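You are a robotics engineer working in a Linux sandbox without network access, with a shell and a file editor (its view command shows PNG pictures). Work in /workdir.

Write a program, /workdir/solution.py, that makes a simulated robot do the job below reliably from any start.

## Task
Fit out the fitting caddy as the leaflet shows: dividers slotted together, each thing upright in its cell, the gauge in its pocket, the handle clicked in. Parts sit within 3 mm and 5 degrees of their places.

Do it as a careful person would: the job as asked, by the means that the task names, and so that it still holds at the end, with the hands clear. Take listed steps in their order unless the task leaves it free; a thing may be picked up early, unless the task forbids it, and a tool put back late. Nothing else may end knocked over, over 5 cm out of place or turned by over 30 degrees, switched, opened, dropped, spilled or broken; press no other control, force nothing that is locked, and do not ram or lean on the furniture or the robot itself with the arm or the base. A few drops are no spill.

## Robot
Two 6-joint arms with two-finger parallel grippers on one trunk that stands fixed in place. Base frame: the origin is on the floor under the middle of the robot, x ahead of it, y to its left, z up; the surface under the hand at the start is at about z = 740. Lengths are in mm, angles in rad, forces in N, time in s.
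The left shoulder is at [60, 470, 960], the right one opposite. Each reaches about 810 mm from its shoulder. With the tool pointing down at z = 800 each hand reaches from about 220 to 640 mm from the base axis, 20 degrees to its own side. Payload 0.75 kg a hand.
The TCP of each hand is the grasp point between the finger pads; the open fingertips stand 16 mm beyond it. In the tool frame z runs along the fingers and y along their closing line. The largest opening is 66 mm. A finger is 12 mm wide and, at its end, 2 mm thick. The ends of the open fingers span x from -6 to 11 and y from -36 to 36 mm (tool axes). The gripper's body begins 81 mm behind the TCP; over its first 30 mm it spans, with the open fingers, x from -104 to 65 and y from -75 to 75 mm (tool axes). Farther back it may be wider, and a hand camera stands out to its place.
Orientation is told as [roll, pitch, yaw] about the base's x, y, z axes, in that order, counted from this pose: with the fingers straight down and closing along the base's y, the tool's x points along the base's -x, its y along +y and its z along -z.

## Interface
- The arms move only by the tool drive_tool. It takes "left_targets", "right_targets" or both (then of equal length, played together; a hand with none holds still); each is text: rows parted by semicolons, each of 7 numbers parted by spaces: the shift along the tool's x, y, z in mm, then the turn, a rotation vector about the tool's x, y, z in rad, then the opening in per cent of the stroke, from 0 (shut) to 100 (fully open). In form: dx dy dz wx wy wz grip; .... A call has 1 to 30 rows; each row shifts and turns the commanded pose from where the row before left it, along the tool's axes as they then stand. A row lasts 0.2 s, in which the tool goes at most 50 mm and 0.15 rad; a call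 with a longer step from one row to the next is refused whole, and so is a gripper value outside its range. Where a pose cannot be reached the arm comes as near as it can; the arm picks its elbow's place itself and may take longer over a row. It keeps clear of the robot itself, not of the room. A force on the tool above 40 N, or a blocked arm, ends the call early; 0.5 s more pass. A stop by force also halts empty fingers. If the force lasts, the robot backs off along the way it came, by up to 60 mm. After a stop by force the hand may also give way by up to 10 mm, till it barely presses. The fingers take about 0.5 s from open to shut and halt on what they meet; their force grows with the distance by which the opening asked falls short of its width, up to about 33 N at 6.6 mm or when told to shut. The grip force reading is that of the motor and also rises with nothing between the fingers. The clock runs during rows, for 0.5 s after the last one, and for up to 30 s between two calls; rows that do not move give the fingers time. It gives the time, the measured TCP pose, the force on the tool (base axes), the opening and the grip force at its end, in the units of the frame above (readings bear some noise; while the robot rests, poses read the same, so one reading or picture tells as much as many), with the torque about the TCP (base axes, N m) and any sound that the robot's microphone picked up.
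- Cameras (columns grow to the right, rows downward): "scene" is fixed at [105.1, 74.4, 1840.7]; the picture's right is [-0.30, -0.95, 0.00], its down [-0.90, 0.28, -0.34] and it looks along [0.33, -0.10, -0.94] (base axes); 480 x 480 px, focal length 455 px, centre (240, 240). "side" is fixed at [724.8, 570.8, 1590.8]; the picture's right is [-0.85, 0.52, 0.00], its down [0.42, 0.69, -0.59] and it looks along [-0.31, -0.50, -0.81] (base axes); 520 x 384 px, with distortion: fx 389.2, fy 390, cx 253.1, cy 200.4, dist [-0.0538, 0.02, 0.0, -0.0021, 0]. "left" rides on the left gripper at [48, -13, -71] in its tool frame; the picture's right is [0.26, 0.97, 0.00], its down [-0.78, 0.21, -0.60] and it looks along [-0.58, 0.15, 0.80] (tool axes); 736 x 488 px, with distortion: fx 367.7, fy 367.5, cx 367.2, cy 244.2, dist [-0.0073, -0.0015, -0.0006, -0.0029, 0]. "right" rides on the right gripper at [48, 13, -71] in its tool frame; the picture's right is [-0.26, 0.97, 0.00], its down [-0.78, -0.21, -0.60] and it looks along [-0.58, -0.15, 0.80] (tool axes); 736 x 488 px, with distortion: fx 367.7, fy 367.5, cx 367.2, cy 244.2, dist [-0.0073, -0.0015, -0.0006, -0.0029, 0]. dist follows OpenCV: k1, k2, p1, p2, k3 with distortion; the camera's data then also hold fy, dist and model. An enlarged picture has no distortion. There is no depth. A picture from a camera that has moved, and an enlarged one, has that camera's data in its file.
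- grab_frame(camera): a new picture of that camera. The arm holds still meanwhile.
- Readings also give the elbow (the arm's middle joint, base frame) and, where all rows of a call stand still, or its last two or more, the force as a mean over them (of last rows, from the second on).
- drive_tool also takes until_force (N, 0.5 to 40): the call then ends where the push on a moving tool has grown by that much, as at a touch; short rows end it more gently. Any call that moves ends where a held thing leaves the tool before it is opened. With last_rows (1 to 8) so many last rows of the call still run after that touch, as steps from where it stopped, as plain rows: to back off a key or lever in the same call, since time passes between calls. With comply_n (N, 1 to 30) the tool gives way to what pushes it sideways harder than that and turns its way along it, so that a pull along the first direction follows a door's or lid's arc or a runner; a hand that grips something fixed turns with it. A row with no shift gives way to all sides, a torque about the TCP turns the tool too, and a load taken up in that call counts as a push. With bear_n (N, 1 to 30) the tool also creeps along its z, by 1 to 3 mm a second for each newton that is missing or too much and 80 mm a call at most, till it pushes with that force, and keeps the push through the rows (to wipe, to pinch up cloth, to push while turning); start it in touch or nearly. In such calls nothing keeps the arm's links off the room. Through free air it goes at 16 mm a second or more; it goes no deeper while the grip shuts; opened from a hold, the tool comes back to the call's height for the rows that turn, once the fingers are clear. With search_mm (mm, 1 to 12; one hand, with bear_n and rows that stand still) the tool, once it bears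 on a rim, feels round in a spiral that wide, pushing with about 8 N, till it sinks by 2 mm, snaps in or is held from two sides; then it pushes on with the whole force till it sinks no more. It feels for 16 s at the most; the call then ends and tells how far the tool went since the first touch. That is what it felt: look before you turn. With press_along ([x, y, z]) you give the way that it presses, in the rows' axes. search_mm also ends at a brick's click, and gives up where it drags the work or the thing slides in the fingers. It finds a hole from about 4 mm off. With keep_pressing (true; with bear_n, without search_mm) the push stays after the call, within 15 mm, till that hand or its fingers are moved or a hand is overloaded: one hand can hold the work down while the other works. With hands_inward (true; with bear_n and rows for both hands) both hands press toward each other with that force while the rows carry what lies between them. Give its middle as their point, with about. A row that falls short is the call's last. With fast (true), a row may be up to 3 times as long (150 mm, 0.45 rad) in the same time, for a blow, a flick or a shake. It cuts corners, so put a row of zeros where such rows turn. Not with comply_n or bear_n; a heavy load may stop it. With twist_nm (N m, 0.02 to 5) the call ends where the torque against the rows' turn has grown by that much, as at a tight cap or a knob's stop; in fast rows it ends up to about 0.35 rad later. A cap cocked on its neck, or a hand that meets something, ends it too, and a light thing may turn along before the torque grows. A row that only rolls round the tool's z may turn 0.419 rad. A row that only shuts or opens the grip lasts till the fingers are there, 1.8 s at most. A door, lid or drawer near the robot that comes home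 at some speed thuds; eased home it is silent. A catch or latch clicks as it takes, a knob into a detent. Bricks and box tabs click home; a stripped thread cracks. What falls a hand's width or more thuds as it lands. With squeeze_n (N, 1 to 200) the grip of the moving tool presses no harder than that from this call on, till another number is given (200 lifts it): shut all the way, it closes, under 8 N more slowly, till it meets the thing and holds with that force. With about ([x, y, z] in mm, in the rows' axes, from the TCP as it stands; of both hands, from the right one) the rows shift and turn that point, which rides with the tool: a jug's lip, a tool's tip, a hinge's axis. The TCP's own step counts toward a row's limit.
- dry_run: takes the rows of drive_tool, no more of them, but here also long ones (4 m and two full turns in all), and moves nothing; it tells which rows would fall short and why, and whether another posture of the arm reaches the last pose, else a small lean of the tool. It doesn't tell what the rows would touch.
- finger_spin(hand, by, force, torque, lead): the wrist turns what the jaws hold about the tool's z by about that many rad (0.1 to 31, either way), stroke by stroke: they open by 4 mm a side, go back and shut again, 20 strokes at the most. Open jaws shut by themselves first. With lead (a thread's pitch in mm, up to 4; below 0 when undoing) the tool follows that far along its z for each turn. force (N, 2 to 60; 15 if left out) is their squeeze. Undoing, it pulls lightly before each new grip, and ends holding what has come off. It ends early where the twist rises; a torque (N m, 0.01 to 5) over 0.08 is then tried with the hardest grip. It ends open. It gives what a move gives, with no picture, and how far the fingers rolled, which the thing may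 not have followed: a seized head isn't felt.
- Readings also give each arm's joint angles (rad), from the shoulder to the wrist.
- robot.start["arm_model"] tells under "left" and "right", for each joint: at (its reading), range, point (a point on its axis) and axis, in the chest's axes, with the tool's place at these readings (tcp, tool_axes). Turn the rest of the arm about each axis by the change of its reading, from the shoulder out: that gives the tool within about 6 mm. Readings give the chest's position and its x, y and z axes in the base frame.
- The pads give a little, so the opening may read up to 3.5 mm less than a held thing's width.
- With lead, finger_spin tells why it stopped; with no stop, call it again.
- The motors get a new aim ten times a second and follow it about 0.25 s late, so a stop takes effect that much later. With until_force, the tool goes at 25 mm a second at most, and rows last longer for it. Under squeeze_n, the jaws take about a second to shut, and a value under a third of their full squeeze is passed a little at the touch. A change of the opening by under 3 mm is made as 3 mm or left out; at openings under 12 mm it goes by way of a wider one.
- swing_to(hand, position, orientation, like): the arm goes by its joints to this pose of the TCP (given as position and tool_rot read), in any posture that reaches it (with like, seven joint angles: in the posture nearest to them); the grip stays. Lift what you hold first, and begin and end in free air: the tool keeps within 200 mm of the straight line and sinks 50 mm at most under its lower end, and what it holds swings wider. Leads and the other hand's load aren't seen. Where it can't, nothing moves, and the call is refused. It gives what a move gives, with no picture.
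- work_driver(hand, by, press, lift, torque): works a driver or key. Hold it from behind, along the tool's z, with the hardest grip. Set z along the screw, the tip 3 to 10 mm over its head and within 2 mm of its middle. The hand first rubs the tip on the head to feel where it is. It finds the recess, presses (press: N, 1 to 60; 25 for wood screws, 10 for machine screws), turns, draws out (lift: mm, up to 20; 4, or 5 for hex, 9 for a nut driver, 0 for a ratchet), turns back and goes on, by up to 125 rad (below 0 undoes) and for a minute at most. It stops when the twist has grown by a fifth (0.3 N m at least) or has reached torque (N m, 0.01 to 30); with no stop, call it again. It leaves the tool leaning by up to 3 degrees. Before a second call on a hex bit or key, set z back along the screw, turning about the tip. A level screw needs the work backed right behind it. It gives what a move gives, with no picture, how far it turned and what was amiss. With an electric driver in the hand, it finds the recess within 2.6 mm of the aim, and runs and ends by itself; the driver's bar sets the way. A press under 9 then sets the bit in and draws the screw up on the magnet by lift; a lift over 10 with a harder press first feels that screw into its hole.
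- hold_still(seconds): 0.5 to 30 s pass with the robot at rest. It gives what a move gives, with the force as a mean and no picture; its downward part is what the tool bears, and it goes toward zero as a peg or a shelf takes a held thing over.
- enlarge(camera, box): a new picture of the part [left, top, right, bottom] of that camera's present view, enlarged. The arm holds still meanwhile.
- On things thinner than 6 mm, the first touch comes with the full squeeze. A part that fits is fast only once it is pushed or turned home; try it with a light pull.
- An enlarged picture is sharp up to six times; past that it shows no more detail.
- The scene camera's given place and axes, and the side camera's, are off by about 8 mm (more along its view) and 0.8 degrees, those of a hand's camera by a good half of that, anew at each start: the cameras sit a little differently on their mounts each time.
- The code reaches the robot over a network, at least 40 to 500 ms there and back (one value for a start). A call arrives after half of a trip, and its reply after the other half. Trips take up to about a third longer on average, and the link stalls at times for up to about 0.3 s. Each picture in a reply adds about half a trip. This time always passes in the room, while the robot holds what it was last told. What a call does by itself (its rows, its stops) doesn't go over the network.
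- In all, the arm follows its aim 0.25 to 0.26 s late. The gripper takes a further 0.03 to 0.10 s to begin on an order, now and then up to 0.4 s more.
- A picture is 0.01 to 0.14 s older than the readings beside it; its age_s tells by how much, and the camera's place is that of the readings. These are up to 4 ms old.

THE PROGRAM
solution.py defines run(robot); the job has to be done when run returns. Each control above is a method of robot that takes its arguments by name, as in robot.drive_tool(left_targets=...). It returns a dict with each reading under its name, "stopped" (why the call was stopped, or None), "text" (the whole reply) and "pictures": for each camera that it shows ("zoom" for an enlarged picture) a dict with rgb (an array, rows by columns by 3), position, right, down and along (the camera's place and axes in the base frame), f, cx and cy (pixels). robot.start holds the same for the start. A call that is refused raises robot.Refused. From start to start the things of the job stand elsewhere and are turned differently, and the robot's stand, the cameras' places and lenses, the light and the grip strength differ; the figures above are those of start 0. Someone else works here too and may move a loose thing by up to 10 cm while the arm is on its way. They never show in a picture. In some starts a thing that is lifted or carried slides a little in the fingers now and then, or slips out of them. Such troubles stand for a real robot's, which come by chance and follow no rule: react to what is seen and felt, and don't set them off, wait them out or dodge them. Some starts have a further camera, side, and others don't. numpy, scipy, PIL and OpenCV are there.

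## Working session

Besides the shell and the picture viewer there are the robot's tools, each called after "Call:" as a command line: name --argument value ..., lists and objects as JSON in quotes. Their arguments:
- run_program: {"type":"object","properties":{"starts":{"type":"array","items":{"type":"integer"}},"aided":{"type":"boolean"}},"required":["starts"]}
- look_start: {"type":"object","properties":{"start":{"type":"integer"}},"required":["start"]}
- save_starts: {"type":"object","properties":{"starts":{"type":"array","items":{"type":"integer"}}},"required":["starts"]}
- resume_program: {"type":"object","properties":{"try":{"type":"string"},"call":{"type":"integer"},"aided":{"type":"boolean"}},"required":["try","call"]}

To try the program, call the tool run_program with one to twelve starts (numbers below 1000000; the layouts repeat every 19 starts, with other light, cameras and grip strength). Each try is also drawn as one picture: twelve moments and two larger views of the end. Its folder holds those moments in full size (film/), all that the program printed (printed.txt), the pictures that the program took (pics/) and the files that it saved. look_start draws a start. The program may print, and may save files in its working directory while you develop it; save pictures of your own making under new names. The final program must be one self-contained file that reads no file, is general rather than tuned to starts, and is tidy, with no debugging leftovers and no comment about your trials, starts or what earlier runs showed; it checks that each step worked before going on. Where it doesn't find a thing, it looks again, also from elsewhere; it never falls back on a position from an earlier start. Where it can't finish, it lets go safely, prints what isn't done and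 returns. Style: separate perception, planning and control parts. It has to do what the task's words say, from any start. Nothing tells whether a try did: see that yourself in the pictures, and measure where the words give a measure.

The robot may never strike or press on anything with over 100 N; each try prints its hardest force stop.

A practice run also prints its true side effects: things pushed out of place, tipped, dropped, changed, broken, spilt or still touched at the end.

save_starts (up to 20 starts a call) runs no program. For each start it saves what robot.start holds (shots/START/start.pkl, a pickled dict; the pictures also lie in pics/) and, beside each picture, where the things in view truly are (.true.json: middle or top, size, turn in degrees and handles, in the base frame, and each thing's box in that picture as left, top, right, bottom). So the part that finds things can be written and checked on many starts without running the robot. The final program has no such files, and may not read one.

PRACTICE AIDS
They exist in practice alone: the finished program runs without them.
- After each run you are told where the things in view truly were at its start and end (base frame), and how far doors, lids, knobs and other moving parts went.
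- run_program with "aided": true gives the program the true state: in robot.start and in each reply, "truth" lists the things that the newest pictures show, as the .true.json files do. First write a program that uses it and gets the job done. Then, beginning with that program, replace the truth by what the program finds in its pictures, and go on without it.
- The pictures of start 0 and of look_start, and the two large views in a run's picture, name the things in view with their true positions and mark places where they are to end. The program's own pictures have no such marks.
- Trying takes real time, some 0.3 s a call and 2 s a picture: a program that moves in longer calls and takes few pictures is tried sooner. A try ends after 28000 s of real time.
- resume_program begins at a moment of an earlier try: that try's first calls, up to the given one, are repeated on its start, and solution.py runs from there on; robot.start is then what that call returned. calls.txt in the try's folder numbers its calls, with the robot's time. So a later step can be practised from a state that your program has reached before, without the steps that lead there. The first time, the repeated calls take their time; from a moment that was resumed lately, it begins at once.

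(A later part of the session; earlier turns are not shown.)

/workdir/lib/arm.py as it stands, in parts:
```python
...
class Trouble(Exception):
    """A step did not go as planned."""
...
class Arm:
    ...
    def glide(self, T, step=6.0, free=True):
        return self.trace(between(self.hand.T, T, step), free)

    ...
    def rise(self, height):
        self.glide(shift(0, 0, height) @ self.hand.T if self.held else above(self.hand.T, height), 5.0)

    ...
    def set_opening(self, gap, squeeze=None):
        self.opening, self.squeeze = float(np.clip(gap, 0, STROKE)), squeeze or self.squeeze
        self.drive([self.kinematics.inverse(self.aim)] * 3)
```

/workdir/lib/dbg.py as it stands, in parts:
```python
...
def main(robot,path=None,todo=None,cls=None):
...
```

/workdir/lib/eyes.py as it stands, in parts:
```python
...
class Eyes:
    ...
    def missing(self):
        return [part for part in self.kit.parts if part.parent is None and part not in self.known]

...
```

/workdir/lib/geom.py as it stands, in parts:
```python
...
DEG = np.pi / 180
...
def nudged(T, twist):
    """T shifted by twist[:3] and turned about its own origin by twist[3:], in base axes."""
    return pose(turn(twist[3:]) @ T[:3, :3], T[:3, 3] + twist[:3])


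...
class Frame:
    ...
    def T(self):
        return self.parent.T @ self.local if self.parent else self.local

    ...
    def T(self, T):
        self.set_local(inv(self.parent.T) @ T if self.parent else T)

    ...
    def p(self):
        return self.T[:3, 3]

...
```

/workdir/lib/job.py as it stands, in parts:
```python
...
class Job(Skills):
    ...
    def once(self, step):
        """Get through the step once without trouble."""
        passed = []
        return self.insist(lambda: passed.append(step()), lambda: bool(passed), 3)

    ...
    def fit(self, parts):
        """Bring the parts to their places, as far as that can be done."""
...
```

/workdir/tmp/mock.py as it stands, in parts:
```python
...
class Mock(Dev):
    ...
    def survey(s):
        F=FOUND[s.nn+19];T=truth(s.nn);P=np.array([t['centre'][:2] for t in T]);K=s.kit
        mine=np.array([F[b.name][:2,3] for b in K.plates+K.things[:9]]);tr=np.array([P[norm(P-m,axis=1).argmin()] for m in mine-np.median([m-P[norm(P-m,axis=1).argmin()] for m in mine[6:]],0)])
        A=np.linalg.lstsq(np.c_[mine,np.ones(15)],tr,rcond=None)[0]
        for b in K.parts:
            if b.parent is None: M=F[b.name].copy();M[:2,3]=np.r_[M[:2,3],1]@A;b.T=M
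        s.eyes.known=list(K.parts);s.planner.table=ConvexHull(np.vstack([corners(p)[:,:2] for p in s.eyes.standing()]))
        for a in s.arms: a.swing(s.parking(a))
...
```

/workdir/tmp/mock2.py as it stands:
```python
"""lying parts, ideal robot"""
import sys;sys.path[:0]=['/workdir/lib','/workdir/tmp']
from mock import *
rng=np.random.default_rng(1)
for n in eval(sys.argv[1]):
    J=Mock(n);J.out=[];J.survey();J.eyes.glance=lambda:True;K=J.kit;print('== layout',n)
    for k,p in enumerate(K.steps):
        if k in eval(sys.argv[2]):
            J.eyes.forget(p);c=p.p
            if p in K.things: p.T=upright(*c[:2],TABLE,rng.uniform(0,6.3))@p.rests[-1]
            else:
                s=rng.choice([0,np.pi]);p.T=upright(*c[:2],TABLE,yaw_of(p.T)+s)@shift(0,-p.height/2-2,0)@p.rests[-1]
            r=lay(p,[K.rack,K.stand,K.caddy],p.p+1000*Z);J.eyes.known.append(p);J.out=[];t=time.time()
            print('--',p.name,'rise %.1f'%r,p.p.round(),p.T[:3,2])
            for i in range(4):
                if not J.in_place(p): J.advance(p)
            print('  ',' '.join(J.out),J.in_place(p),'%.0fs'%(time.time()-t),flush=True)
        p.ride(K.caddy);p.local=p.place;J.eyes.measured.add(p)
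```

```bash
cd /workdir; sed -i 's/for b in K.plates+K.things\[:9\]/for b in K.dividers+[K.gauge]+K.things[:9]/' tmp/mock.py
(OMP_NUM_THREADS=1 python tmp/mock2.py "[0,7]" "(0,2,3,4,6,13,15,17,18)" 2>&1 | cut -c1-200 | grep -v '^  #' > /tmp/m2.txt &) ; OMP_NUM_THREADS=1 python tmp/mock.py "[1,7,15]"; sleep 20; cat /tmp/m2.txt
```

```text
1 l0/1 RACK-65 l12/2 l0/1 l0/1 l12/2 r41/7 r35/3 r21/1 r12/1 r41/4 r28/2 r21/1 r0/1 r28/7s r12/3 r0/2 r12/1 I2 RACK65 l0/1 l36/3 Pl0 I2 rows 2757 ease 0.09 29s
7 l0/1 l0/1 l0/1 l0/1 l0/1 r>0/4 l0/1 l35/4 l41/4 r28/3 l12/1 r>0/4 l0/0 r35/3 r21/2 r>0/6 l12/3s r>0/5 l0/2 r>0/4 l0/1 r21/3 I2 l0/1 l15/1 Pl0 I2 rows 3457 ease 0.17 43s
15 l0/1 RACK-90 l0/1 l0/1 l0/1 l12/1 r>0/4 l12/1 r>0/4 l12/1 r>0/4 l12/1 r28/2 r>21/5 l12/1 r>12/4 l12/1 r35/3 r21/1 r>12/6 l12/3s r>0/5 l12/2 r28/4 r12/1 I2 RACK89 l0/1 l32/2 Pl0 I2 rows 3744 ease 0.18 49s
== layout 0
-- long divider 1 rise 13.6 [396. 338. 756.] [-1.    0.06  0.  ]
long divider 1 left HANDOVER cost 2.8 lean 0 [-96.  -7.  14.] cpu 0 t 0
MEETING long divider 1 left cost 2.1 [380. -90. 935.] yaw 180 pads [15. -0. 20.] z [ 0.  0. -1.] 0s
   l>90/3 r90/3 True 2s
-- short divider 1 rise 13.6 [358. 340. 756.] [ 1.   -0.06  0.  ]
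short divider 1 left HANDOVER cost 2.0 lean 0 [70. -7. 14.] cpu 2 t 0
MEETING short divider 1 left cost 3.6 [310.   0. 935.] yaw 120 pads [-48.   0.  20.] z [ 0.21  0.   -0.98] 0s
   l>90/2 r90/2 True 1s
-- short divider 2 rise 13.6 [442. 335. 756.] [ 1.   -0.06  0.  ]
short divider 2 right direct cost 0.9 lean 0 [ 0.  0. 20.] cpu 3 t 0
   [the short divider 2 is out of reach] r0/1 True 0s
-- short divider 3 rise 13.6 [484. 332. 756.] [ 1.   -0.06  0.  ]
short divider 3 left HANDOVER cost 2.0 lean 0 [70. -7. 14.] cpu 4 t 0
MEETING short divider 3 left cost 1.8 [310. -90. 935.] yaw -120 pads [ 0.  0. 20.] z [ 0.  0. -1.] 0s
   l>90/2 r90/2 True 2s
-- blue reel rise -0.5 [ 549. -180.  757.] [ 0.62  0.79 -0.  ]
blue reel right HANDOVER cost 0.9 lean 12 [ 0.  4. 11.] cpu 5 t 0
MEETING blue reel right cost 2.7 [310.   0. 908.] yaw 30 pads [-0. -1. 41.] z [-0.   -0.21 -0.98] 1s
   r>102/1 l102/1 True 2s
-- pincushion rise -0.5 [ 322. -326.  760.] [ 0.95 -0.3  -0.05]
pincushion right HANDOVER cost 0.3 lean 3 [ 0.  5. 11.] cpu 8 t 0
MEETING pincushion right cost 5.1 [310.   0. 921.] yaw -90 pads [ 0.  0. 34.] z [ 0.21  0.   -0.98] 2s
/workdir/lib/arm.py:158: UserWarning: Gimbal lock detected. Setting third angle to zero since it is not possible to uniquely determine all angles.
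  self.follow(leg[1:], True)
/workdir/lib/arm.py:207: UserWarning: Gimbal lock detected. Setting third angle to zero since it is not possible to uniquely determine all angles.
  self.drive([self.kinematics.inverse(self.aim)] * 3)
/workdir/lib/arm.py:168: UserWarning: Gimbal lock detected. Setting third angle to zero since it is not possible to uniquely determine all angles.
  self.follow((line + np.linspace(start - line[0], end - line[-1], len(line)))[1:], free)
   r>90/0 l90/0s True 3s
-- chalk box rise 0.0 [ 524. -271.  759.] [-0.38  0.92  0.  ]
chalk box right HANDOVER cost 0.5 lean 0 [ 0.  5. 11.] cpu 11 t 0
MEETING chalk box right cost 4.1 [310.    0.  915.5] yaw -90 pads [ 1.  0. 37.] z [ 0.21  0.   -0.98] 0s
   r>90/1 l90/1 True 2s
-- gauge rise 13.6 [316. 342. 755.] [ 1.   -0.06  0.  ]
gauge left HANDOVER cost 1.9 lean 0 [66. -7. 16.] cpu 13 t 0
MEETING gauge left cost 2.3 [310. -90. 931.] yaw -120 pads [ 0.  0. 24.] z [ 0.  0. -1.] 0s
   l>90/2 r90/2 True 2s
-- handle rise 2.8 [534.  22. 766.] [ 0.98  0.11 -0.15]
   [the handle is out of reach] Pr0 True 0s
== layout 7
-- long divider 1 rise 13.6 [491. 433. 756.] [-0.96  0.3   0.  ]
long divider 1 left HANDOVER cost 2.9 lean 0 [96. -7. 14.] cpu 15 t 0
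MEETING long divider 1 left cost 5.1 [310.   0. 935.] yaw 120 pads [-80.   0.  20.] z [ 0.36  0.   -0.93] 0s
   l>90/3 r90/3 True 1s
-- short divider 1 rise 13.6 [455. 444. 756.] [ 0.96 -0.3   0.  ]
short divider 1 left HANDOVER cost 2.0 lean 0 [-70.  -7.  14.] cpu 15 t 0
MEETING short divider 1 left cost 20.6 [310.  90. 935.] yaw -60 pads [70.  0. 20.] z [-0.36  0.   -0.93] 0s
MEETING short divider 1 right cost 2.5 [310. -90. 935.] yaw -60 pads [-48.   0.  20.] z [ 0.21  0.   -0.98] 0s
   l>90/2 r90/2 l90/2 True 2s
-- short divider 2 rise 13.6 [531. 421. 756.] [-0.96  0.3   0.  ]
short divider 2 left HANDOVER cost 2.0 lean 0 [70. -7. 14.] cpu 17 t 0
MEETING short divider 2 left cost 20.6 [310.   0. 935.] yaw 120 pads [-70.   0.  20.] z [ 0.36 -0.   -0.93] 0s
MEETING short divider 2 right cost 2.5 [310. -90. 935.] yaw -60 pads [-48.   0.  20.] z [ 0.21  0.   -0.98] 0s
   l>90/2 r90/2 l90/2 True 1s
-- short divider 3 rise 13.6 [572. 408. 756.] [-0.96  0.3   0.  ]
short divider 3 left HANDOVER cost 2.0 lean 0 [70. -7. 14.] cpu 19 t 0
MEETING short divider 3 left cost 20.6 [310.   0. 935.] yaw 120 pads [-70.   0.  20.] z [ 0.36 -0.   -0.93] 0s
MEETING short divider 3 right cost 2.5 [310. -90. 935.] yaw -60 pads [-48.   0.  20.] z [ 0.21  0.   -0.98] 0s
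   l>90/2 r90/2 l90/2 True 1s
-- blue reel rise -0.5 [479. -83. 757.] [-0.95 -0.32 -0.01]
blue reel right HANDOVER cost 0.9 lean 12 [ 0.  4. 11.] cpu 20 t 0
MEETING blue reel right cost 1.9 [310.  90. 908.] yaw 30 pads [ 0.  0. 41.] z [ 0.  0. -1.] 2s
   r>78/1 l78/1 True 3s
-- pincushion rise -0.4 [ 383. -320.  760.] [ 0.98  0.17 -0.05]
pincushion right HANDOVER cost 0.3 lean 3 [ 0.  5. 11.] cpu 23 t 0
MEETING pincushion right cost 5.1 [310.   0. 921.] yaw -90 pads [ 0.  0. 34.] z [ 0.21  0.   -0.98] 2s
   r>90/0 l90/0s True 3s
-- chalk box rise 0.0 [ 404. -192.  759.] [ 0.03 -1.    0.  ]
chalk box right HANDOVER cost 0.4 lean 0 [ 0.  5. 11.] cpu 26 t 0
MEETING chalk box right cost 3.5 [310.    0.  915.5] yaw 30 pads [ 0.  0. 36.] z [ 0.  0. -1.] 0s
   r>90/0 l90/0 True 1s
-- gauge rise 13.6 [415. 457. 755.] [ 0.96 -0.3   0.  ]
gauge left HANDOVER cost 1.9 lean 0 [-66.  -7.  16.] cpu 27 t 0
MEETING gauge left cost 4.8 [310.  90. 931.] yaw -90 pads [66. -0. 24.] z [-0.21  0.   -0.98] 0s
   l>90/2 r90/2 True 1s
-- handle rise 14.3 [572. 139. 780.] [-0.98  0.02 -0.19]
   [the handle is out of reach] Pl0 True 0s
```

```bash
cd /workdir; cat > lib/drop.py <<'E'
"""Development only: lets parts fall on purpose, to practise the recovery."""
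from dbg import *
class Drop(Dev):
    LIMIT=2400;TRIES=6
    drops={}
    def take(s,arm,part,grip):
        if part.name not in s.drops: return super().take(arm,part,grip)
        h,tilt,aside=s.drops.pop(part.name);rise=arm.rise;arm.rise=lambda _:rise(h)
        try: super().take(arm,part,grip)
        finally: del arm.rise
        if tilt or aside:
            ax=arm.hand.T[:3,1];arm.glide(nudged(arm.hand.T,np.r_[aside*part.T[:3,1],-np.sign(np.cross(ax,arm.hand.T[:3,2])[2]+1e-9)*-ax*tilt*DEG]))
        print('DROP',part.name,part.p.round(),'c',s.robot.n);arm.set_opening(part.width+4)
        raise Trouble('dropped')
def scenario(robot,plan,path=None):
    n=int(os.getcwd().split('start')[-1])
    def todo(J):
        if not path: J.once(J.survey);print('missing',[p.name for p in J.eyes.missing()])
        by={p.name:p for p in J.kit.steps}
        for name,*d in plan[n]:
            if d: J.drops[name]=d
            try: J.fit([by[name]])
            except (rec.End,Hopeless) as e:
                print('FAILED',name,e)
                if 'watchdog' in str(e) or any(a.held for a in J.arms): return
    main(robot,path,todo,Drop)
E
cat > solution.py <<'E'
import sys;sys.path.insert(0,'/workdir/lib')
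from drop import *
L1,L2,S1,S2,S3='long divider 1','long divider 2','short divider 1','short divider 2','short divider 3'
def run(robot):
    scenario(robot,{0:[(L1,45,0,0),(S1,30,0,0),(S2,45,0,0)],7:[(S1,45,0,0),(L2,30,0,0)],10:[('handle',40,0,0),('gauge',45,0,0)],8:[('gauge',30,0,0),('handle',45,0,5)],
      4:[('blue reel',40,50,0),('pincushion',40,55,0)],13:[('needle case',40,50,0),('chalk box',40,55,0)]})
E
```

```text
(no output)
```

Call:
run_program --starts '[0,7,10,8,4,13]'

```text
start 0: the program ran to its end; ended at 291 s after 219 calls; force stops 0; side effects: none; picture: runs/030_start0/film.png
truly, at the start (base frame, mm): fitting caddy middle [378.0, -10.0, 758.0], turned -90.0 degrees; long divider middle [398.0, 337.0, 760.0], turned -93.0 degrees; long divider middle [523.0, 330.0, 760.0], turned -93.0 degrees; short divider middle [356.0, 340.0, 760.0], turned -93.0 degrees; short divider middle [440.0, 335.0, 760.0], turned -93.0 degrees; short divider middle [482.0, 332.0, 760.0], turned -93.0 degrees; hem gauge middle [314.0, 342.0, 762.0], turned -93.0 degrees; thread reel middle [357.0, -408.0, 767.0], turned -155.0 degrees; thread reel middle [566.0, -157.0, 767.0], turned -180.0 degrees; thread reel middle [590.0, -393.0, 767.0], turned -130.0 degrees; thread reel middle [293.0, -206.0, 767.0], turned -24.0 degrees; thread reel middle [597.0, -239.0, 767.0], turned -169.0 degrees; thread reel middle [587.0, -326.0, 767.0], turned -128.0 degrees; needle case middle [431.0, -409.0, 768.0], turned -86.0 degrees; button pot middle [450.0, -325.0, 764.0], turned -141.0 degrees; pincushion middle [344.0, -333.0, 765.0], turned 90.0 degrees
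truly, at the end (base frame, mm): fitting caddy middle [378.0, -10.0, 758.0], turned -90.0 degrees; long divider middle [357.0, -10.0, 760.0], turned -90.0 degrees; long divider middle [524.0, 331.0, 760.0], turned -93.0 degrees; short divider middle [383.0, 42.0, 760.0], turned 0.0 degrees; short divider middle [463.0, 335.0, 756.0], turned -92.0 degrees; short divider middle [484.0, 332.0, 760.0], turned -93.0 degrees; hem gauge middle [314.0, 342.0, 762.0], turned -93.0 degrees; thread reel middle [357.0, -408.0, 767.0], turned -155.0 degrees; thread reel middle [566.0, -157.0, 767.0], turned -180.0 degrees; thread reel middle [590.0, -393.0, 767.0], turned -130.0 degrees; thread reel middle [293.0, -206.0, 767.0], turned -24.0 degrees; thread reel middle [597.0, -239.0, 767.0], turned -169.0 degrees; thread reel middle [587.0, -326.0, 767.0], turned -128.0 degrees; needle case middle [431.0, -409.0, 768.0], turned -86.0 degrees; button pot middle [450.0, -325.0, 764.0], turned -141.0 degrees; pincushion middle [344.0, -333.0, 765.0], turned 90.0 degrees
1]
  saved at call 145
short divider 2 left direct cost 1.5 lean 12 [ 0.  0. 20.] cpu 30 t 238
  #23 c150 appro78 sup 0.45 all 0.57 [-10.4  -1.  -43.4   0.   -0.    0.4]
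  #24 c154 appro89 sup 0.60 all 0.55 [-0.2  0.7 -0.5  0.1  0.1  0.2]
DROP short divider 2 [442. 335. 791.] c 156
Trying again: the short divider 2 has left the fingers.
REVIEW c158
   found short divider 2 None [ 193. -208.  742.] x [0.01 1.   0.  ] z [ 1.   -0.01  0.  ] tilt 90 moved ?
  saved at call 169
Trying again: the short divider 2 is out of reach.
REVIEW c170
  saved at call 179
Trying again: the short divider 2 is out of reach.
REVIEW c180
  saved at call 189
Trying again: the short divider 2 is out of reach.
REVIEW c190
  saved at call 199
Trying again: the short divider 2 is out of reach.
REVIEW c200
  saved at call 209
Trying again: the short divider 2 is out of reach.
REVIEW c210
  saved at call 219
FAILED short divider 2 too many tries
{'swing_to': (2, 2), 'grab_frame': (37, 37), 'enlarge': (96, 53), 'drive_tool': (84, 201)}
UNDONE ['long divider 2', 'short divider 2', 'short divider 3', 'black reel', 'blue reel', 'grey reel', 'white reel', 'red reel', 'purple reel', 'needle case', 'button pot', 'pincushion', 'yellow pot', 'chalk box', 'pin pot', 'gauge', 'handle'] calls 219 t 272 real 350 cpu 39

start 7: the program ran to its end; ended at 725 s after 404 calls; force stops 0; side effects: none; picture: runs/030_start7/film.png
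truly, at the start (base frame, mm): fitting caddy middle [415.0, 133.0, 758.0], turned -93.0 degrees; long divider middle [493.0, 432.0, 760.0], turned -107.0 degrees; long divider middle [614.0, 396.0, 760.0], turned -107.0 degrees; short divider middle [453.0, 445.0, 760.0], turned -107.0 degrees; short divider middle [533.0, 420.0, 760.0], turned -107.0 degrees; short divider middle [573.0, 408.0, 760.0], turned -107.0 degrees; hem gauge middle [413.0, 457.0, 762.0], turned -107.0 degrees; thread reel middle [250.0, -406.0, 767.0], turned -100.0 degrees; thread reel middle [453.0, -91.0, 767.0], turned -160.0 degrees; thread reel middle [318.0, -169.0, 767.0], turned -144.0 degrees; thread reel middle [400.0, -430.0, 767.0], turned 69.0 degrees; thread reel middle [273.0, -96.0, 767.0], turned -98.0 degrees; thread reel middle [597.0, -346.0, 767.0], turned -172.0 degrees; needle case middle [525.0, -217.0, 768.0], turned -35.0 degrees; button pot middle [513.0, -80.0, 764.0], turned -8.0 degrees; pincushion middle [406.0, -317.0, 765.0], turned -111.0 degrees
truly, at the end (base frame, mm): fitting caddy middle [416.0, 131.0, 758.0], turned -94.0 degrees; long divider middle [493.0, 432.0, 760.0], turned -107.0 degrees; long divider middle [448.0, 130.0, 779.0], turned 86.0 degrees; short divider middle [425.0, 184.0, 760.0], turned 176.0 degrees; short divider middle [533.0, 420.0, 760.0], turned -107.0 degrees; short divider middle [573.0, 408.0, 760.0], turned -107.0 degrees; hem gauge middle [412.0, 457.0, 762.0], turned -107.0 degrees; thread reel middle [250.0, -406.0, 767.0], turned -100.0 degrees; thread reel middle [453.0, -91.0, 767.0], turned -160.0 degrees; thread reel middle [318.0, -169.0, 767.0], turned -144.0 degrees; thread reel middle [400.0,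 -430.0, 767.0], turned 69.0 degrees; thread reel middle [273.0, -96.0, 767.0], turned -98.0 degrees; thread reel middle [597.0, -346.0, 767.0], turned -172.0 degrees; needle case middle [525.0, -217.0, 768.0], turned -35.0 degrees; button pot middle [513.0, -80.0, 764.0], turned -8.0 degrees; pincushion middle [406.0, -317.0, 765.0], turned -111.0 degrees
-0.1  5.5 -0.5 42.3  0.3] [ 0.4 -0.  24.7 -0.1  3.5 -0.4]
Trying again: the long divider 2 does not go in.
REVIEW c364
  saved at call 374
  #74 c380 slot_216 sup 0.65/0.46 all 0.69/0.52 gap 2.9 sl [-0.6  0.   6.1 -0.4 43.   0.1] [-1.5  1.3 71.9 -0.3 -1.8 -0.1]
  #75 c388 slot_228 sup 0.59/0.54 all 0.59/0.50 gap 2.9 sl [-0.6  0.   6.  -0.3 43.   0.1] [ 2.5  0.9 39.9  0.2 -2.7  0. ]
  #76 c391 slot_234 sup 0.54/0.58 all 0.57/0.49 gap 2.9 sl [-0.6  0.   5.9 -0.4 43.1  0.1] [ 1.3  0.2 30.  -0.2 -2.6  0.1]
  #77 c394 slot_234 sup 0.38/0.46 all 0.53/0.49 gap 2.9 sl [-0.1  0.2  5.7 -0.3 44.2  0.1] [ 0.5  0.3 22.8  0.   0.   0.2]
  #78 c397 slot_238 sup 0.39/0.45 all 0.52/0.49 gap 2.9 sl [ 0.7  0.3  5.3  1.7 46.5  0. ] [-0.   0.5 22.4 -1.7  1.3 -0.3]
  #79 c401 slot_241 sup 0.38/0.52 all 0.63/0.50 [-0.4 -0.6 20.2 -2.5  1.7  0.4]
  saved at call 401
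FAILED long divider 2 too many tries
  saved at call 404
{'swing_to': (2, 2), 'grab_frame': (89, 81), 'enlarge': (122, 97), 'drive_tool': (191, 725)}
UNDONE ['long divider 1', 'long divider 2', 'short divider 2', 'short divider 3', 'black reel', 'blue reel', 'grey reel', 'white reel', 'red reel', 'purple reel', 'needle case', 'button pot', 'pincushion', 'yellow pot', 'chalk box', 'pin pot', 'gauge', 'handle'] calls 404 t 725 real 988 cpu 66

start 10: the program ran to its end; ended at 294 s after 165 calls; force stops 0; side effects: none; picture: runs/030_start10/film.png
truly, at the start (base frame, mm): fitting caddy middle [429.0, 59.0, 758.0], turned -91.0 degrees; long divider middle [514.0, 318.0, 760.0], turned -68.0 degrees; long divider middle [631.0, 366.0, 760.0], turned -68.0 degrees; short divider middle [475.0, 303.0, 760.0], turned -68.0 degrees; short divider middle [553.0, 334.0, 760.0], turned -68.0 degrees; short divider middle [592.0, 350.0, 760.0], turned -68.0 degrees; hem gauge middle [436.0, 287.0, 762.0], turned -68.0 degrees; thread reel middle [502.0, -472.0, 767.0], turned -63.0 degrees; thread reel middle [353.0, -302.0, 767.0], turned -52.0 degrees; thread reel middle [574.0, -311.0, 767.0], turned -140.0 degrees; thread reel middle [470.0, -145.0, 767.0], turned -90.0 degrees; thread reel middle [440.0, -208.0, 767.0], turned -23.0 degrees; thread reel middle [370.0, -371.0, 767.0], turned 45.0 degrees; needle case middle [539.0, -219.0, 768.0], turned -17.0 degrees; button pot middle [466.0, -316.0, 764.0], turned -176.0 degrees; pincushion middle [500.0, -386.0, 765.0], turned 172.0 degrees
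truly, at the end (base frame, mm): fitting caddy middle [429.0, 60.0, 758.0], turned -91.0 degrees; long divider middle [514.0, 318.0, 760.0], turned -68.0 degrees; long divider middle [631.0, 366.0, 760.0], turned -68.0 degrees; short divider middle [475.0, 303.0, 760.0], turned -68.0 degrees; short divider middle [553.0, 334.0, 760.0], turned -68.0 degrees; short divider middle [592.0, 350.0, 760.0], turned -68.0 degrees; hem gauge middle [341.0, 61.0, 778.0], turned -91.0 degrees; thread reel middle [502.0, -472.0, 767.0], turned -63.0 degrees; thread reel middle [353.0, -302.0, 767.0], turned -52.0 degrees; thread reel middle [574.0, -311.0, 767.0], turned -140.0 degrees; thread reel middle [470.0, -145.0, 767.0], turned -90.0 degrees; thread reel middle [440.0, -208.0, 767.0], turned -23.0 degrees; thread reel middle [370.0, -371.0, 767.0], turned 45.0 degrees; needle case middle [539.0, -219.0, 768.0], turned -17.0 degrees; button pot middle [466.0, -316.0, 764.0], turned -176.0 degrees; pincushion middle [500.0, -386.0, 765.0], turned 172.0 degrees
lean 0 [ 0.  0. 24.] cpu 27 t 218
  #18 c132 appro78 sup 0.51 all 0.66 [  0.2  -1.7 -45.6  -1.    0.2   0.3]
  #19 c136 appro89 sup 0.50 all 0.62 [ 1.6  0.3  0.7 -0.6  0.1 -0.2]
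  #20 c144 slot_216 sup 0.51/0.67 all 0.43/0.57 gap 1.9 sl [-0.8  0.3 -0.4 -0.1 -0.2 -0.3] [-1.5 -0.8 57.4 -0.3 -3.3 -0. ]
  #21 c149 slot_228 sup 0.50/0.62 all 0.51/0.58 gap 1.9 sl [-1.2  0.3 -0.4  0.1 -0.1 -0.3] [ 4.2  0.7 23.  -0.  -3.5  0. ]
  #22 c152 slot_234 sup 0.45/0.59 all 0.51/0.57 gap 1.9 sl [-1.3  0.1 -0.9  0.6  0.1 -0.4] [ 4.2 -0.9 13.2 -0.4 -3.9 -0. ]
  #23 c155 slot_234 sup 0.52/0.64 all 0.47/0.59 gap 1.9 sl [-1.1  0.2 -0.9  0.3  0.2 -0.4] [-1.2 -0.1  4.5  0.5 -1.  -0.1]
  #24 c158 slot_238 sup 0.56/0.64 all 0.46/0.58 gap 1.9 sl [-1.   0.3 -0.7  0.2  0.3 -0.5] [-0.4  0.5 -0.   0.4  0.   0.3]
  #25 c162 slot_241 sup 0.46/0.72 all 0.44/0.60 [-0.5  0.5 -0.6 -0.   0.2  0.2]
  saved at call 162
  saved at call 165
{'swing_to': (2, 2), 'grab_frame': (32, 29), 'enlarge': (42, 24), 'drive_tool': (89, 189)}
UNDONE ['long divider 1', 'long divider 2', 'short divider 1', 'short divider 2', 'short divider 3', 'black reel', 'blue reel', 'grey reel', 'white reel', 'red reel', 'purple reel', 'needle case', 'button pot', 'pincushion', 'yellow pot', 'chalk box', 'pin pot'] calls 165 t 294 real 295 cpu 31

start 8: the program ran to its end; ended at 174 s after 155 calls; force stops 0; side effects: none; picture: runs/030_start8/film.png
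truly, at the start (base frame, mm): fitting caddy middle [444.0, -15.0, 758.0], turned -91.0 degrees; long divider middle [398.0, 247.0, 760.0], turned -69.0 degrees; long divider middle [516.0, 292.0, 760.0], turned -69.0 degrees; short divider middle [359.0, 232.0, 760.0], turned -69.0 degrees; short divider middle [437.0, 262.0, 760.0], turned -69.0 degrees; short divider middle [477.0, 277.0, 760.0], turned -69.0 degrees; hem gauge middle [320.0, 217.0, 762.0], turned -69.0 degrees; thread reel middle [433.0, -417.0, 767.0], turned -46.0 degrees; thread reel middle [469.0, -302.0, 767.0], turned -161.0 degrees; thread reel middle [620.0, -556.0, 767.0], turned -93.0 degrees; thread reel middle [593.0, -458.0, 767.0], turned 97.0 degrees; thread reel middle [337.0, -216.0, 767.0], turned -83.0 degrees; thread reel middle [442.0, -209.0, 767.0], turned -179.0 degrees; needle case middle [634.0, -220.0, 768.0], turned -38.0 degrees; button pot middle [670.0, -468.0, 764.0], turned 108.0 degrees; pincushion middle [564.0, -384.0, 765.0], turned -76.0 degrees
truly, at the end (base frame, mm): fitting caddy middle [444.0, -15.0, 758.0], turned -91.0 degrees; long divider middle [399.0, 247.0, 760.0], turned -69.0 degrees; long divider middle [516.0, 292.0, 760.0], turned -69.0 degrees; short divider middle [359.0, 232.0, 760.0], turned -69.0 degrees; short divider middle [438.0, 262.0, 760.0], turned -69.0 degrees; short divider middle [477.0, 277.0, 760.0], turned -69.0 degrees; hem gauge middle [356.0, -14.0, 778.0], turned -91.0 degrees; thread reel middle [433.0, -417.0, 767.0], turned -46.0 degrees; thread reel middle [469.0, -302.0, 767.0], turned -161.0 degrees; thread reel middle [620.0, -556.0, 767.0], turned -93.0 degrees; thread reel middle [593.0, -458.0, 767.0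], turned 97.0 degrees; thread reel middle [337.0, -216.0, 767.0], turned -83.0 degrees; thread reel middle [442.0, -209.0, 767.0], turned -179.0 degrees; needle case middle [634.0, -220.0, 768.0], turned -38.0 degrees; button pot middle [670.0, -468.0, 764.0], turned 108.0 degrees; pincushion middle [564.0, -384.0, 765.0], turned -76.0 degrees
slot_241 sup 0.58/0.74 all 0.50/0.61 [ 0.1  0.3 -0.5  0.5  0.  -0.2]
  saved at call 80
handle right direct cost 4.5 lean 40 [ 4. -4. 92.] cpu 22 t 126
  #12 c86 appro78 sup 0.85 all 0.66 [-21.9   1.2 -38.3   0.3  -0.5   0.6]
  #13 c90 appro89 sup 0.64 all 0.58 [-1.6  0.8  1.1 -0.1  0.3 -0.1]
DROP handle [590. -16. 788.] c 93
Trying again: the handle has left the fingers.
REVIEW c95
   found handle None [743. -48. 744.] x [-0.33 -0.94  0.  ] z [-0.94  0.33  0.07] tilt 86 moved ?
  saved at call 105
Trying again: the handle is out of reach.
REVIEW c106
  saved at call 115
Trying again: the handle is out of reach.
REVIEW c116
  saved at call 125
Trying again: the handle is out of reach.
REVIEW c126
  saved at call 135
Trying again: the handle is out of reach.
REVIEW c136
  saved at call 145
Trying again: the handle is out of reach.
REVIEW c146
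  saved at call 155
FAILED handle too many tries
{'swing_to': (2, 2), 'grab_frame': (25, 22), 'enlarge': (79, 34), 'drive_tool': (49, 111)}
UNDONE ['long divider 1', 'long divider 2', 'short divider 1', 'short divider 2', 'short divider 3', 'black reel', 'blue reel', 'grey reel', 'white reel', 'red reel', 'purple reel', 'needle case', 'button pot', 'pincushion', 'yellow pot', 'chalk box', 'pin pot', 'handle'] calls 155 t 161 real 218 cpu 30

start 4: the program ran to its end; ended at 260 s after 148 calls; force stops 1, the hardest at 44 N; side effects: none; picture: runs/030_start4/film.png
truly, at the start (base frame, mm): fitting caddy middle [363.0, 118.0, 758.0], turned 105.0 degrees; long divider middle [394.0, 444.0, 760.0], turned -101.0 degrees; long divider middle [518.0, 421.0, 760.0], turned -101.0 degrees; short divider middle [353.0, 452.0, 760.0], turned -101.0 degrees; short divider middle [435.0, 436.0, 760.0], turned -101.0 degrees; short divider middle [476.0, 429.0, 760.0], turned -101.0 degrees; hem gauge middle [311.0, 459.0, 762.0], turned -101.0 degrees; thread reel middle [414.0, -75.0, 767.0], turned 28.0 degrees; thread reel middle [383.0, -152.0, 767.0], turned -58.0 degrees; thread reel middle [559.0, -116.0, 767.0], turned 137.0 degrees; thread reel middle [575.0, -346.0, 767.0], turned 99.0 degrees; thread reel middle [285.0, -141.0, 767.0], turned 25.0 degrees; thread reel middle [500.0, -328.0, 767.0], turned -9.0 degrees; needle case middle [430.0, -288.0, 768.0], turned -119.0 degrees; button pot middle [649.0, -345.0, 764.0], turned -51.0 degrees; pincushion middle [613.0, -202.0, 765.0], turned -90.0 degrees
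truly, at the end (base frame, mm): fitting caddy middle [363.0, 118.0, 758.0], turned 105.0 degrees; long divider middle [394.0, 444.0, 760.0], turned -101.0 degrees; long divider middle [518.0, 421.0, 760.0], turned -101.0 degrees; short divider middle [353.0, 452.0, 760.0], turned -101.0 degrees; short divider middle [435.0, 436.0, 760.0], turned -101.0 degrees; short divider middle [476.0, 429.0, 760.0], turned -101.0 degrees; hem gauge middle [311.0, 459.0, 762.0], turned -101.0 degrees; thread reel middle [414.0, -75.0, 767.0], turned 28.0 degrees; thread reel middle [315.0, 78.0, 773.0], turned -20.0 degrees; thread reel middle [559.0, -116.0, 767.0], turned 137.0 degrees; thread reel middle [575.0, -346.0, 767.0], turned 99.0 degrees; thread reel middle [285.0, -141.0, 767.0], turned 25.0 degrees; thread reel middle [500.0, -328.0, 767.0], turned -9.0 degrees; needle case middle [430.0, -288.0, 768.0], turned -119.0 degrees; button pot middle [649.0, -345.0, 764.0], turned -51.0 degrees; pincushion middle [430.0, 56.0, 771.0], turned -58.0 degrees
 after the stop); the commanded pose is now the measured one.
REVIEW c94
  saved at call 106
pincushion right direct cost 5.1 lean 21 [ 0.  0. 34.] cpu 58 t 177
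  #11 c109 appro78 sup 0.67 all 0.67 [-19.3   0.6 -47.4  -0.2  -0.4   0.1]
  #12 c115 appro89 sup 0.60 all 0.60 [ 1.1 -0.1  1.4 -0.1  0.2 -0.2]
  #13 c123 set_d173 sup 0.54/0.65 all 0.55/0.64 gap 35.6 sl [-0.8 -0.  -2.   0.2  0.3 -0. ] [-1.5 -0.7 65.5  0.1  0.4 -0. ]
  #14 c129 set_d178 sup 0.56/0.52 all 0.55/0.63 gap 35.6 sl [-0.9  0.  -0.8  0.4  0.5 -0.1] [-0.6 -0.6  4.3 -0.5  0.2  0. ]
  #15 c136 set_d183 sup 0.52/0.58 all 0.57/0.63 gap 35.6 sl [-0.8 -0.  -1.6  0.5  0.3 -0.1] [-1.2 -1.3  0.1 -0.2  0.2  0. ]
  #16 c141 set_d183 sup 0.58/0.60 all 0.57/0.63 gap 35.6 sl [-0.8 -0.  -1.6  0.4  0.5 -0.1] [ 1.3 -0.4  0.1 -0.  -0.1 -0. ]
  #17 c145 set_d191 sup 0.60/0.58 all 0.59/0.64 [ 1.2 -0.5  0.   0.   0.  -0. ]
  saved at call 145
  saved at call 148
{'swing_to': (3, 3), 'grab_frame': (25, 22), 'enlarge': (46, 30), 'drive_tool': (74, 126)}
UNDONE ['long divider 1', 'long divider 2', 'short divider 1', 'short divider 2', 'short divider 3', 'black reel', 'grey reel', 'white reel', 'red reel', 'purple reel', 'needle case', 'button pot', 'yellow pot', 'chalk box', 'pin pot', 'gauge', 'handle'] calls 148 t 260 real 258 cpu 62

start 13: the program ran to its end; ended at 444 s after 179 calls; force stops 1, the hardest at 50 N; side effects: none; picture: runs/030_start13/film.png
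truly, at the start (base frame, mm): fitting caddy middle [443.0, 19.0, 758.0], turned -92.0 degrees; long divider middle [467.0, 307.0, 760.0], turned -99.0 degrees; long divider middle [591.0, 286.0, 760.0], turned -99.0 degrees; short divider middle [425.0, 314.0, 760.0], turned -99.0 degrees; short divider middle [508.0, 300.0, 760.0], turned -99.0 degrees; short divider middle [549.0, 293.0, 760.0], turned -99.0 degrees; hem gauge middle [384.0, 321.0, 762.0], turned -99.0 degrees; thread reel middle [558.0, -344.0, 767.0], turned -86.0 degrees; thread reel middle [379.0, -436.0, 767.0], turned 55.0 degrees; thread reel middle [320.0, -287.0, 767.0], turned -124.0 degrees; thread reel middle [482.0, -467.0, 767.0], turned -75.0 degrees; thread reel middle [475.0, -405.0, 767.0], turned 52.0 degrees; thread reel middle [546.0, -446.0, 767.0], turned -89.0 degrees; needle case middle [397.0, -251.0, 768.0], turned -14.0 degrees; button pot middle [549.0, -204.0, 764.0], turned -129.0 degrees; pincushion middle [324.0, -199.0, 765.0], turned -127.0 degrees
truly, at the end (base frame, mm): fitting caddy middle [443.0, 19.0, 758.0], turned -92.0 degrees; long divider middle [467.0, 307.0, 760.0], turned -99.0 degrees; long divider middle [591.0, 286.0, 760.0], turned -99.0 degrees; short divider middle [425.0, 314.0, 760.0], turned -99.0 degrees; short divider middle [508.0, 300.0, 760.0], turned -99.0 degrees; short divider middle [549.0, 293.0, 760.0], turned -99.0 degrees; hem gauge middle [384.0, 321.0, 762.0], turned -99.0 degrees; thread reel middle [558.0, -344.0, 767.0], turned -86.0 degrees; thread reel middle [379.0, -436.0, 767.0], turned 55.0 degrees; thread reel middle [320.0, -287.0, 767.0], turned -124.0 degrees; thread reel middle [482.0, -467.0, 767.0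], turned -75.0 degrees; thread reel middle [475.0, -405.0, 767.0], turned 52.0 degrees; thread reel middle [546.0, -446.0, 767.0], turned -89.0 degrees; needle case middle [448.0, -8.0, 775.0], turned -93.0 degrees; button pot middle [549.0, -204.0, 764.0], turned -129.0 degrees; pincushion middle [324.0, -199.0, 765.0], turned -127.0 degrees
0.69 all 0.69 [ -0.2   0.2 -45.5  -0.3   0.1   0.1]
  #14 c134 appro89 sup 0.71 all 0.74 [ 0.1 -0.1  0.4  0.1  0.2 -0. ]
  saved at call 136
MEETING chalk box right cost 2.6 [310.    0.  915.5] yaw -90 pads [ 1.  0. 37.] z [ 0.21  0.   -0.98] 0s
  #15 c144 appro78 sup 0.85/0.57 all 0.71/0.57 [-10.6  -0.1 -43.5  -1.    0.9  -0.1]
  #16 c151 appro89 sup 0.74/0.50 all 0.68/0.50 [-0.2  1.3 -0.7  0.1  0.2 -0.2]
  saved at call 156
  #17 c161 set_d173 sup 0.82/0.64 all 0.64/0.64 gap 37.4 sl [ 0.2  0.   0.9 -0.5 -0.6  0.3] [ 0.4  1.4 61.1  1.6 -0.7 -0.3]
  #18 c167 set_d178 sup 0.67/0.70 all 0.56/0.63 gap 37.4 sl [ 0.1  0.1  1.4 -0.5 -1.1  0.3] [ 1.5 -0.6  7.  -0.3 -0.5 -0.1]
  #19 c172 set_d183 sup 0.70/0.72 all 0.55/0.64 gap 37.4 sl [ 0.   0.   1.1 -0.4 -1.2  0.2] [ 0.5  0.  -0.4 -0.1 -0.1  0.1]
  #20 c176 set_d191 sup 0.72/0.79 all 0.65/0.64 [-0.2 -0.1  0.   0.   0.   0.2]
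  saved at call 176
  saved at call 179
{'swing_to': (3, 6), 'grab_frame': (32, 37), 'enlarge': (45, 56), 'drive_tool': (99, 211)}
UNDONE ['long divider 1', 'long divider 2', 'short divider 1', 'short divider 2', 'short divider 3', 'black reel', 'blue reel', 'grey reel', 'white reel', 'red reel', 'purple reel', 'button pot', 'pincushion', 'yellow pot', 'pin pot', 'gauge', 'handle'] calls 179 t 444 real 395 cpu 72
```

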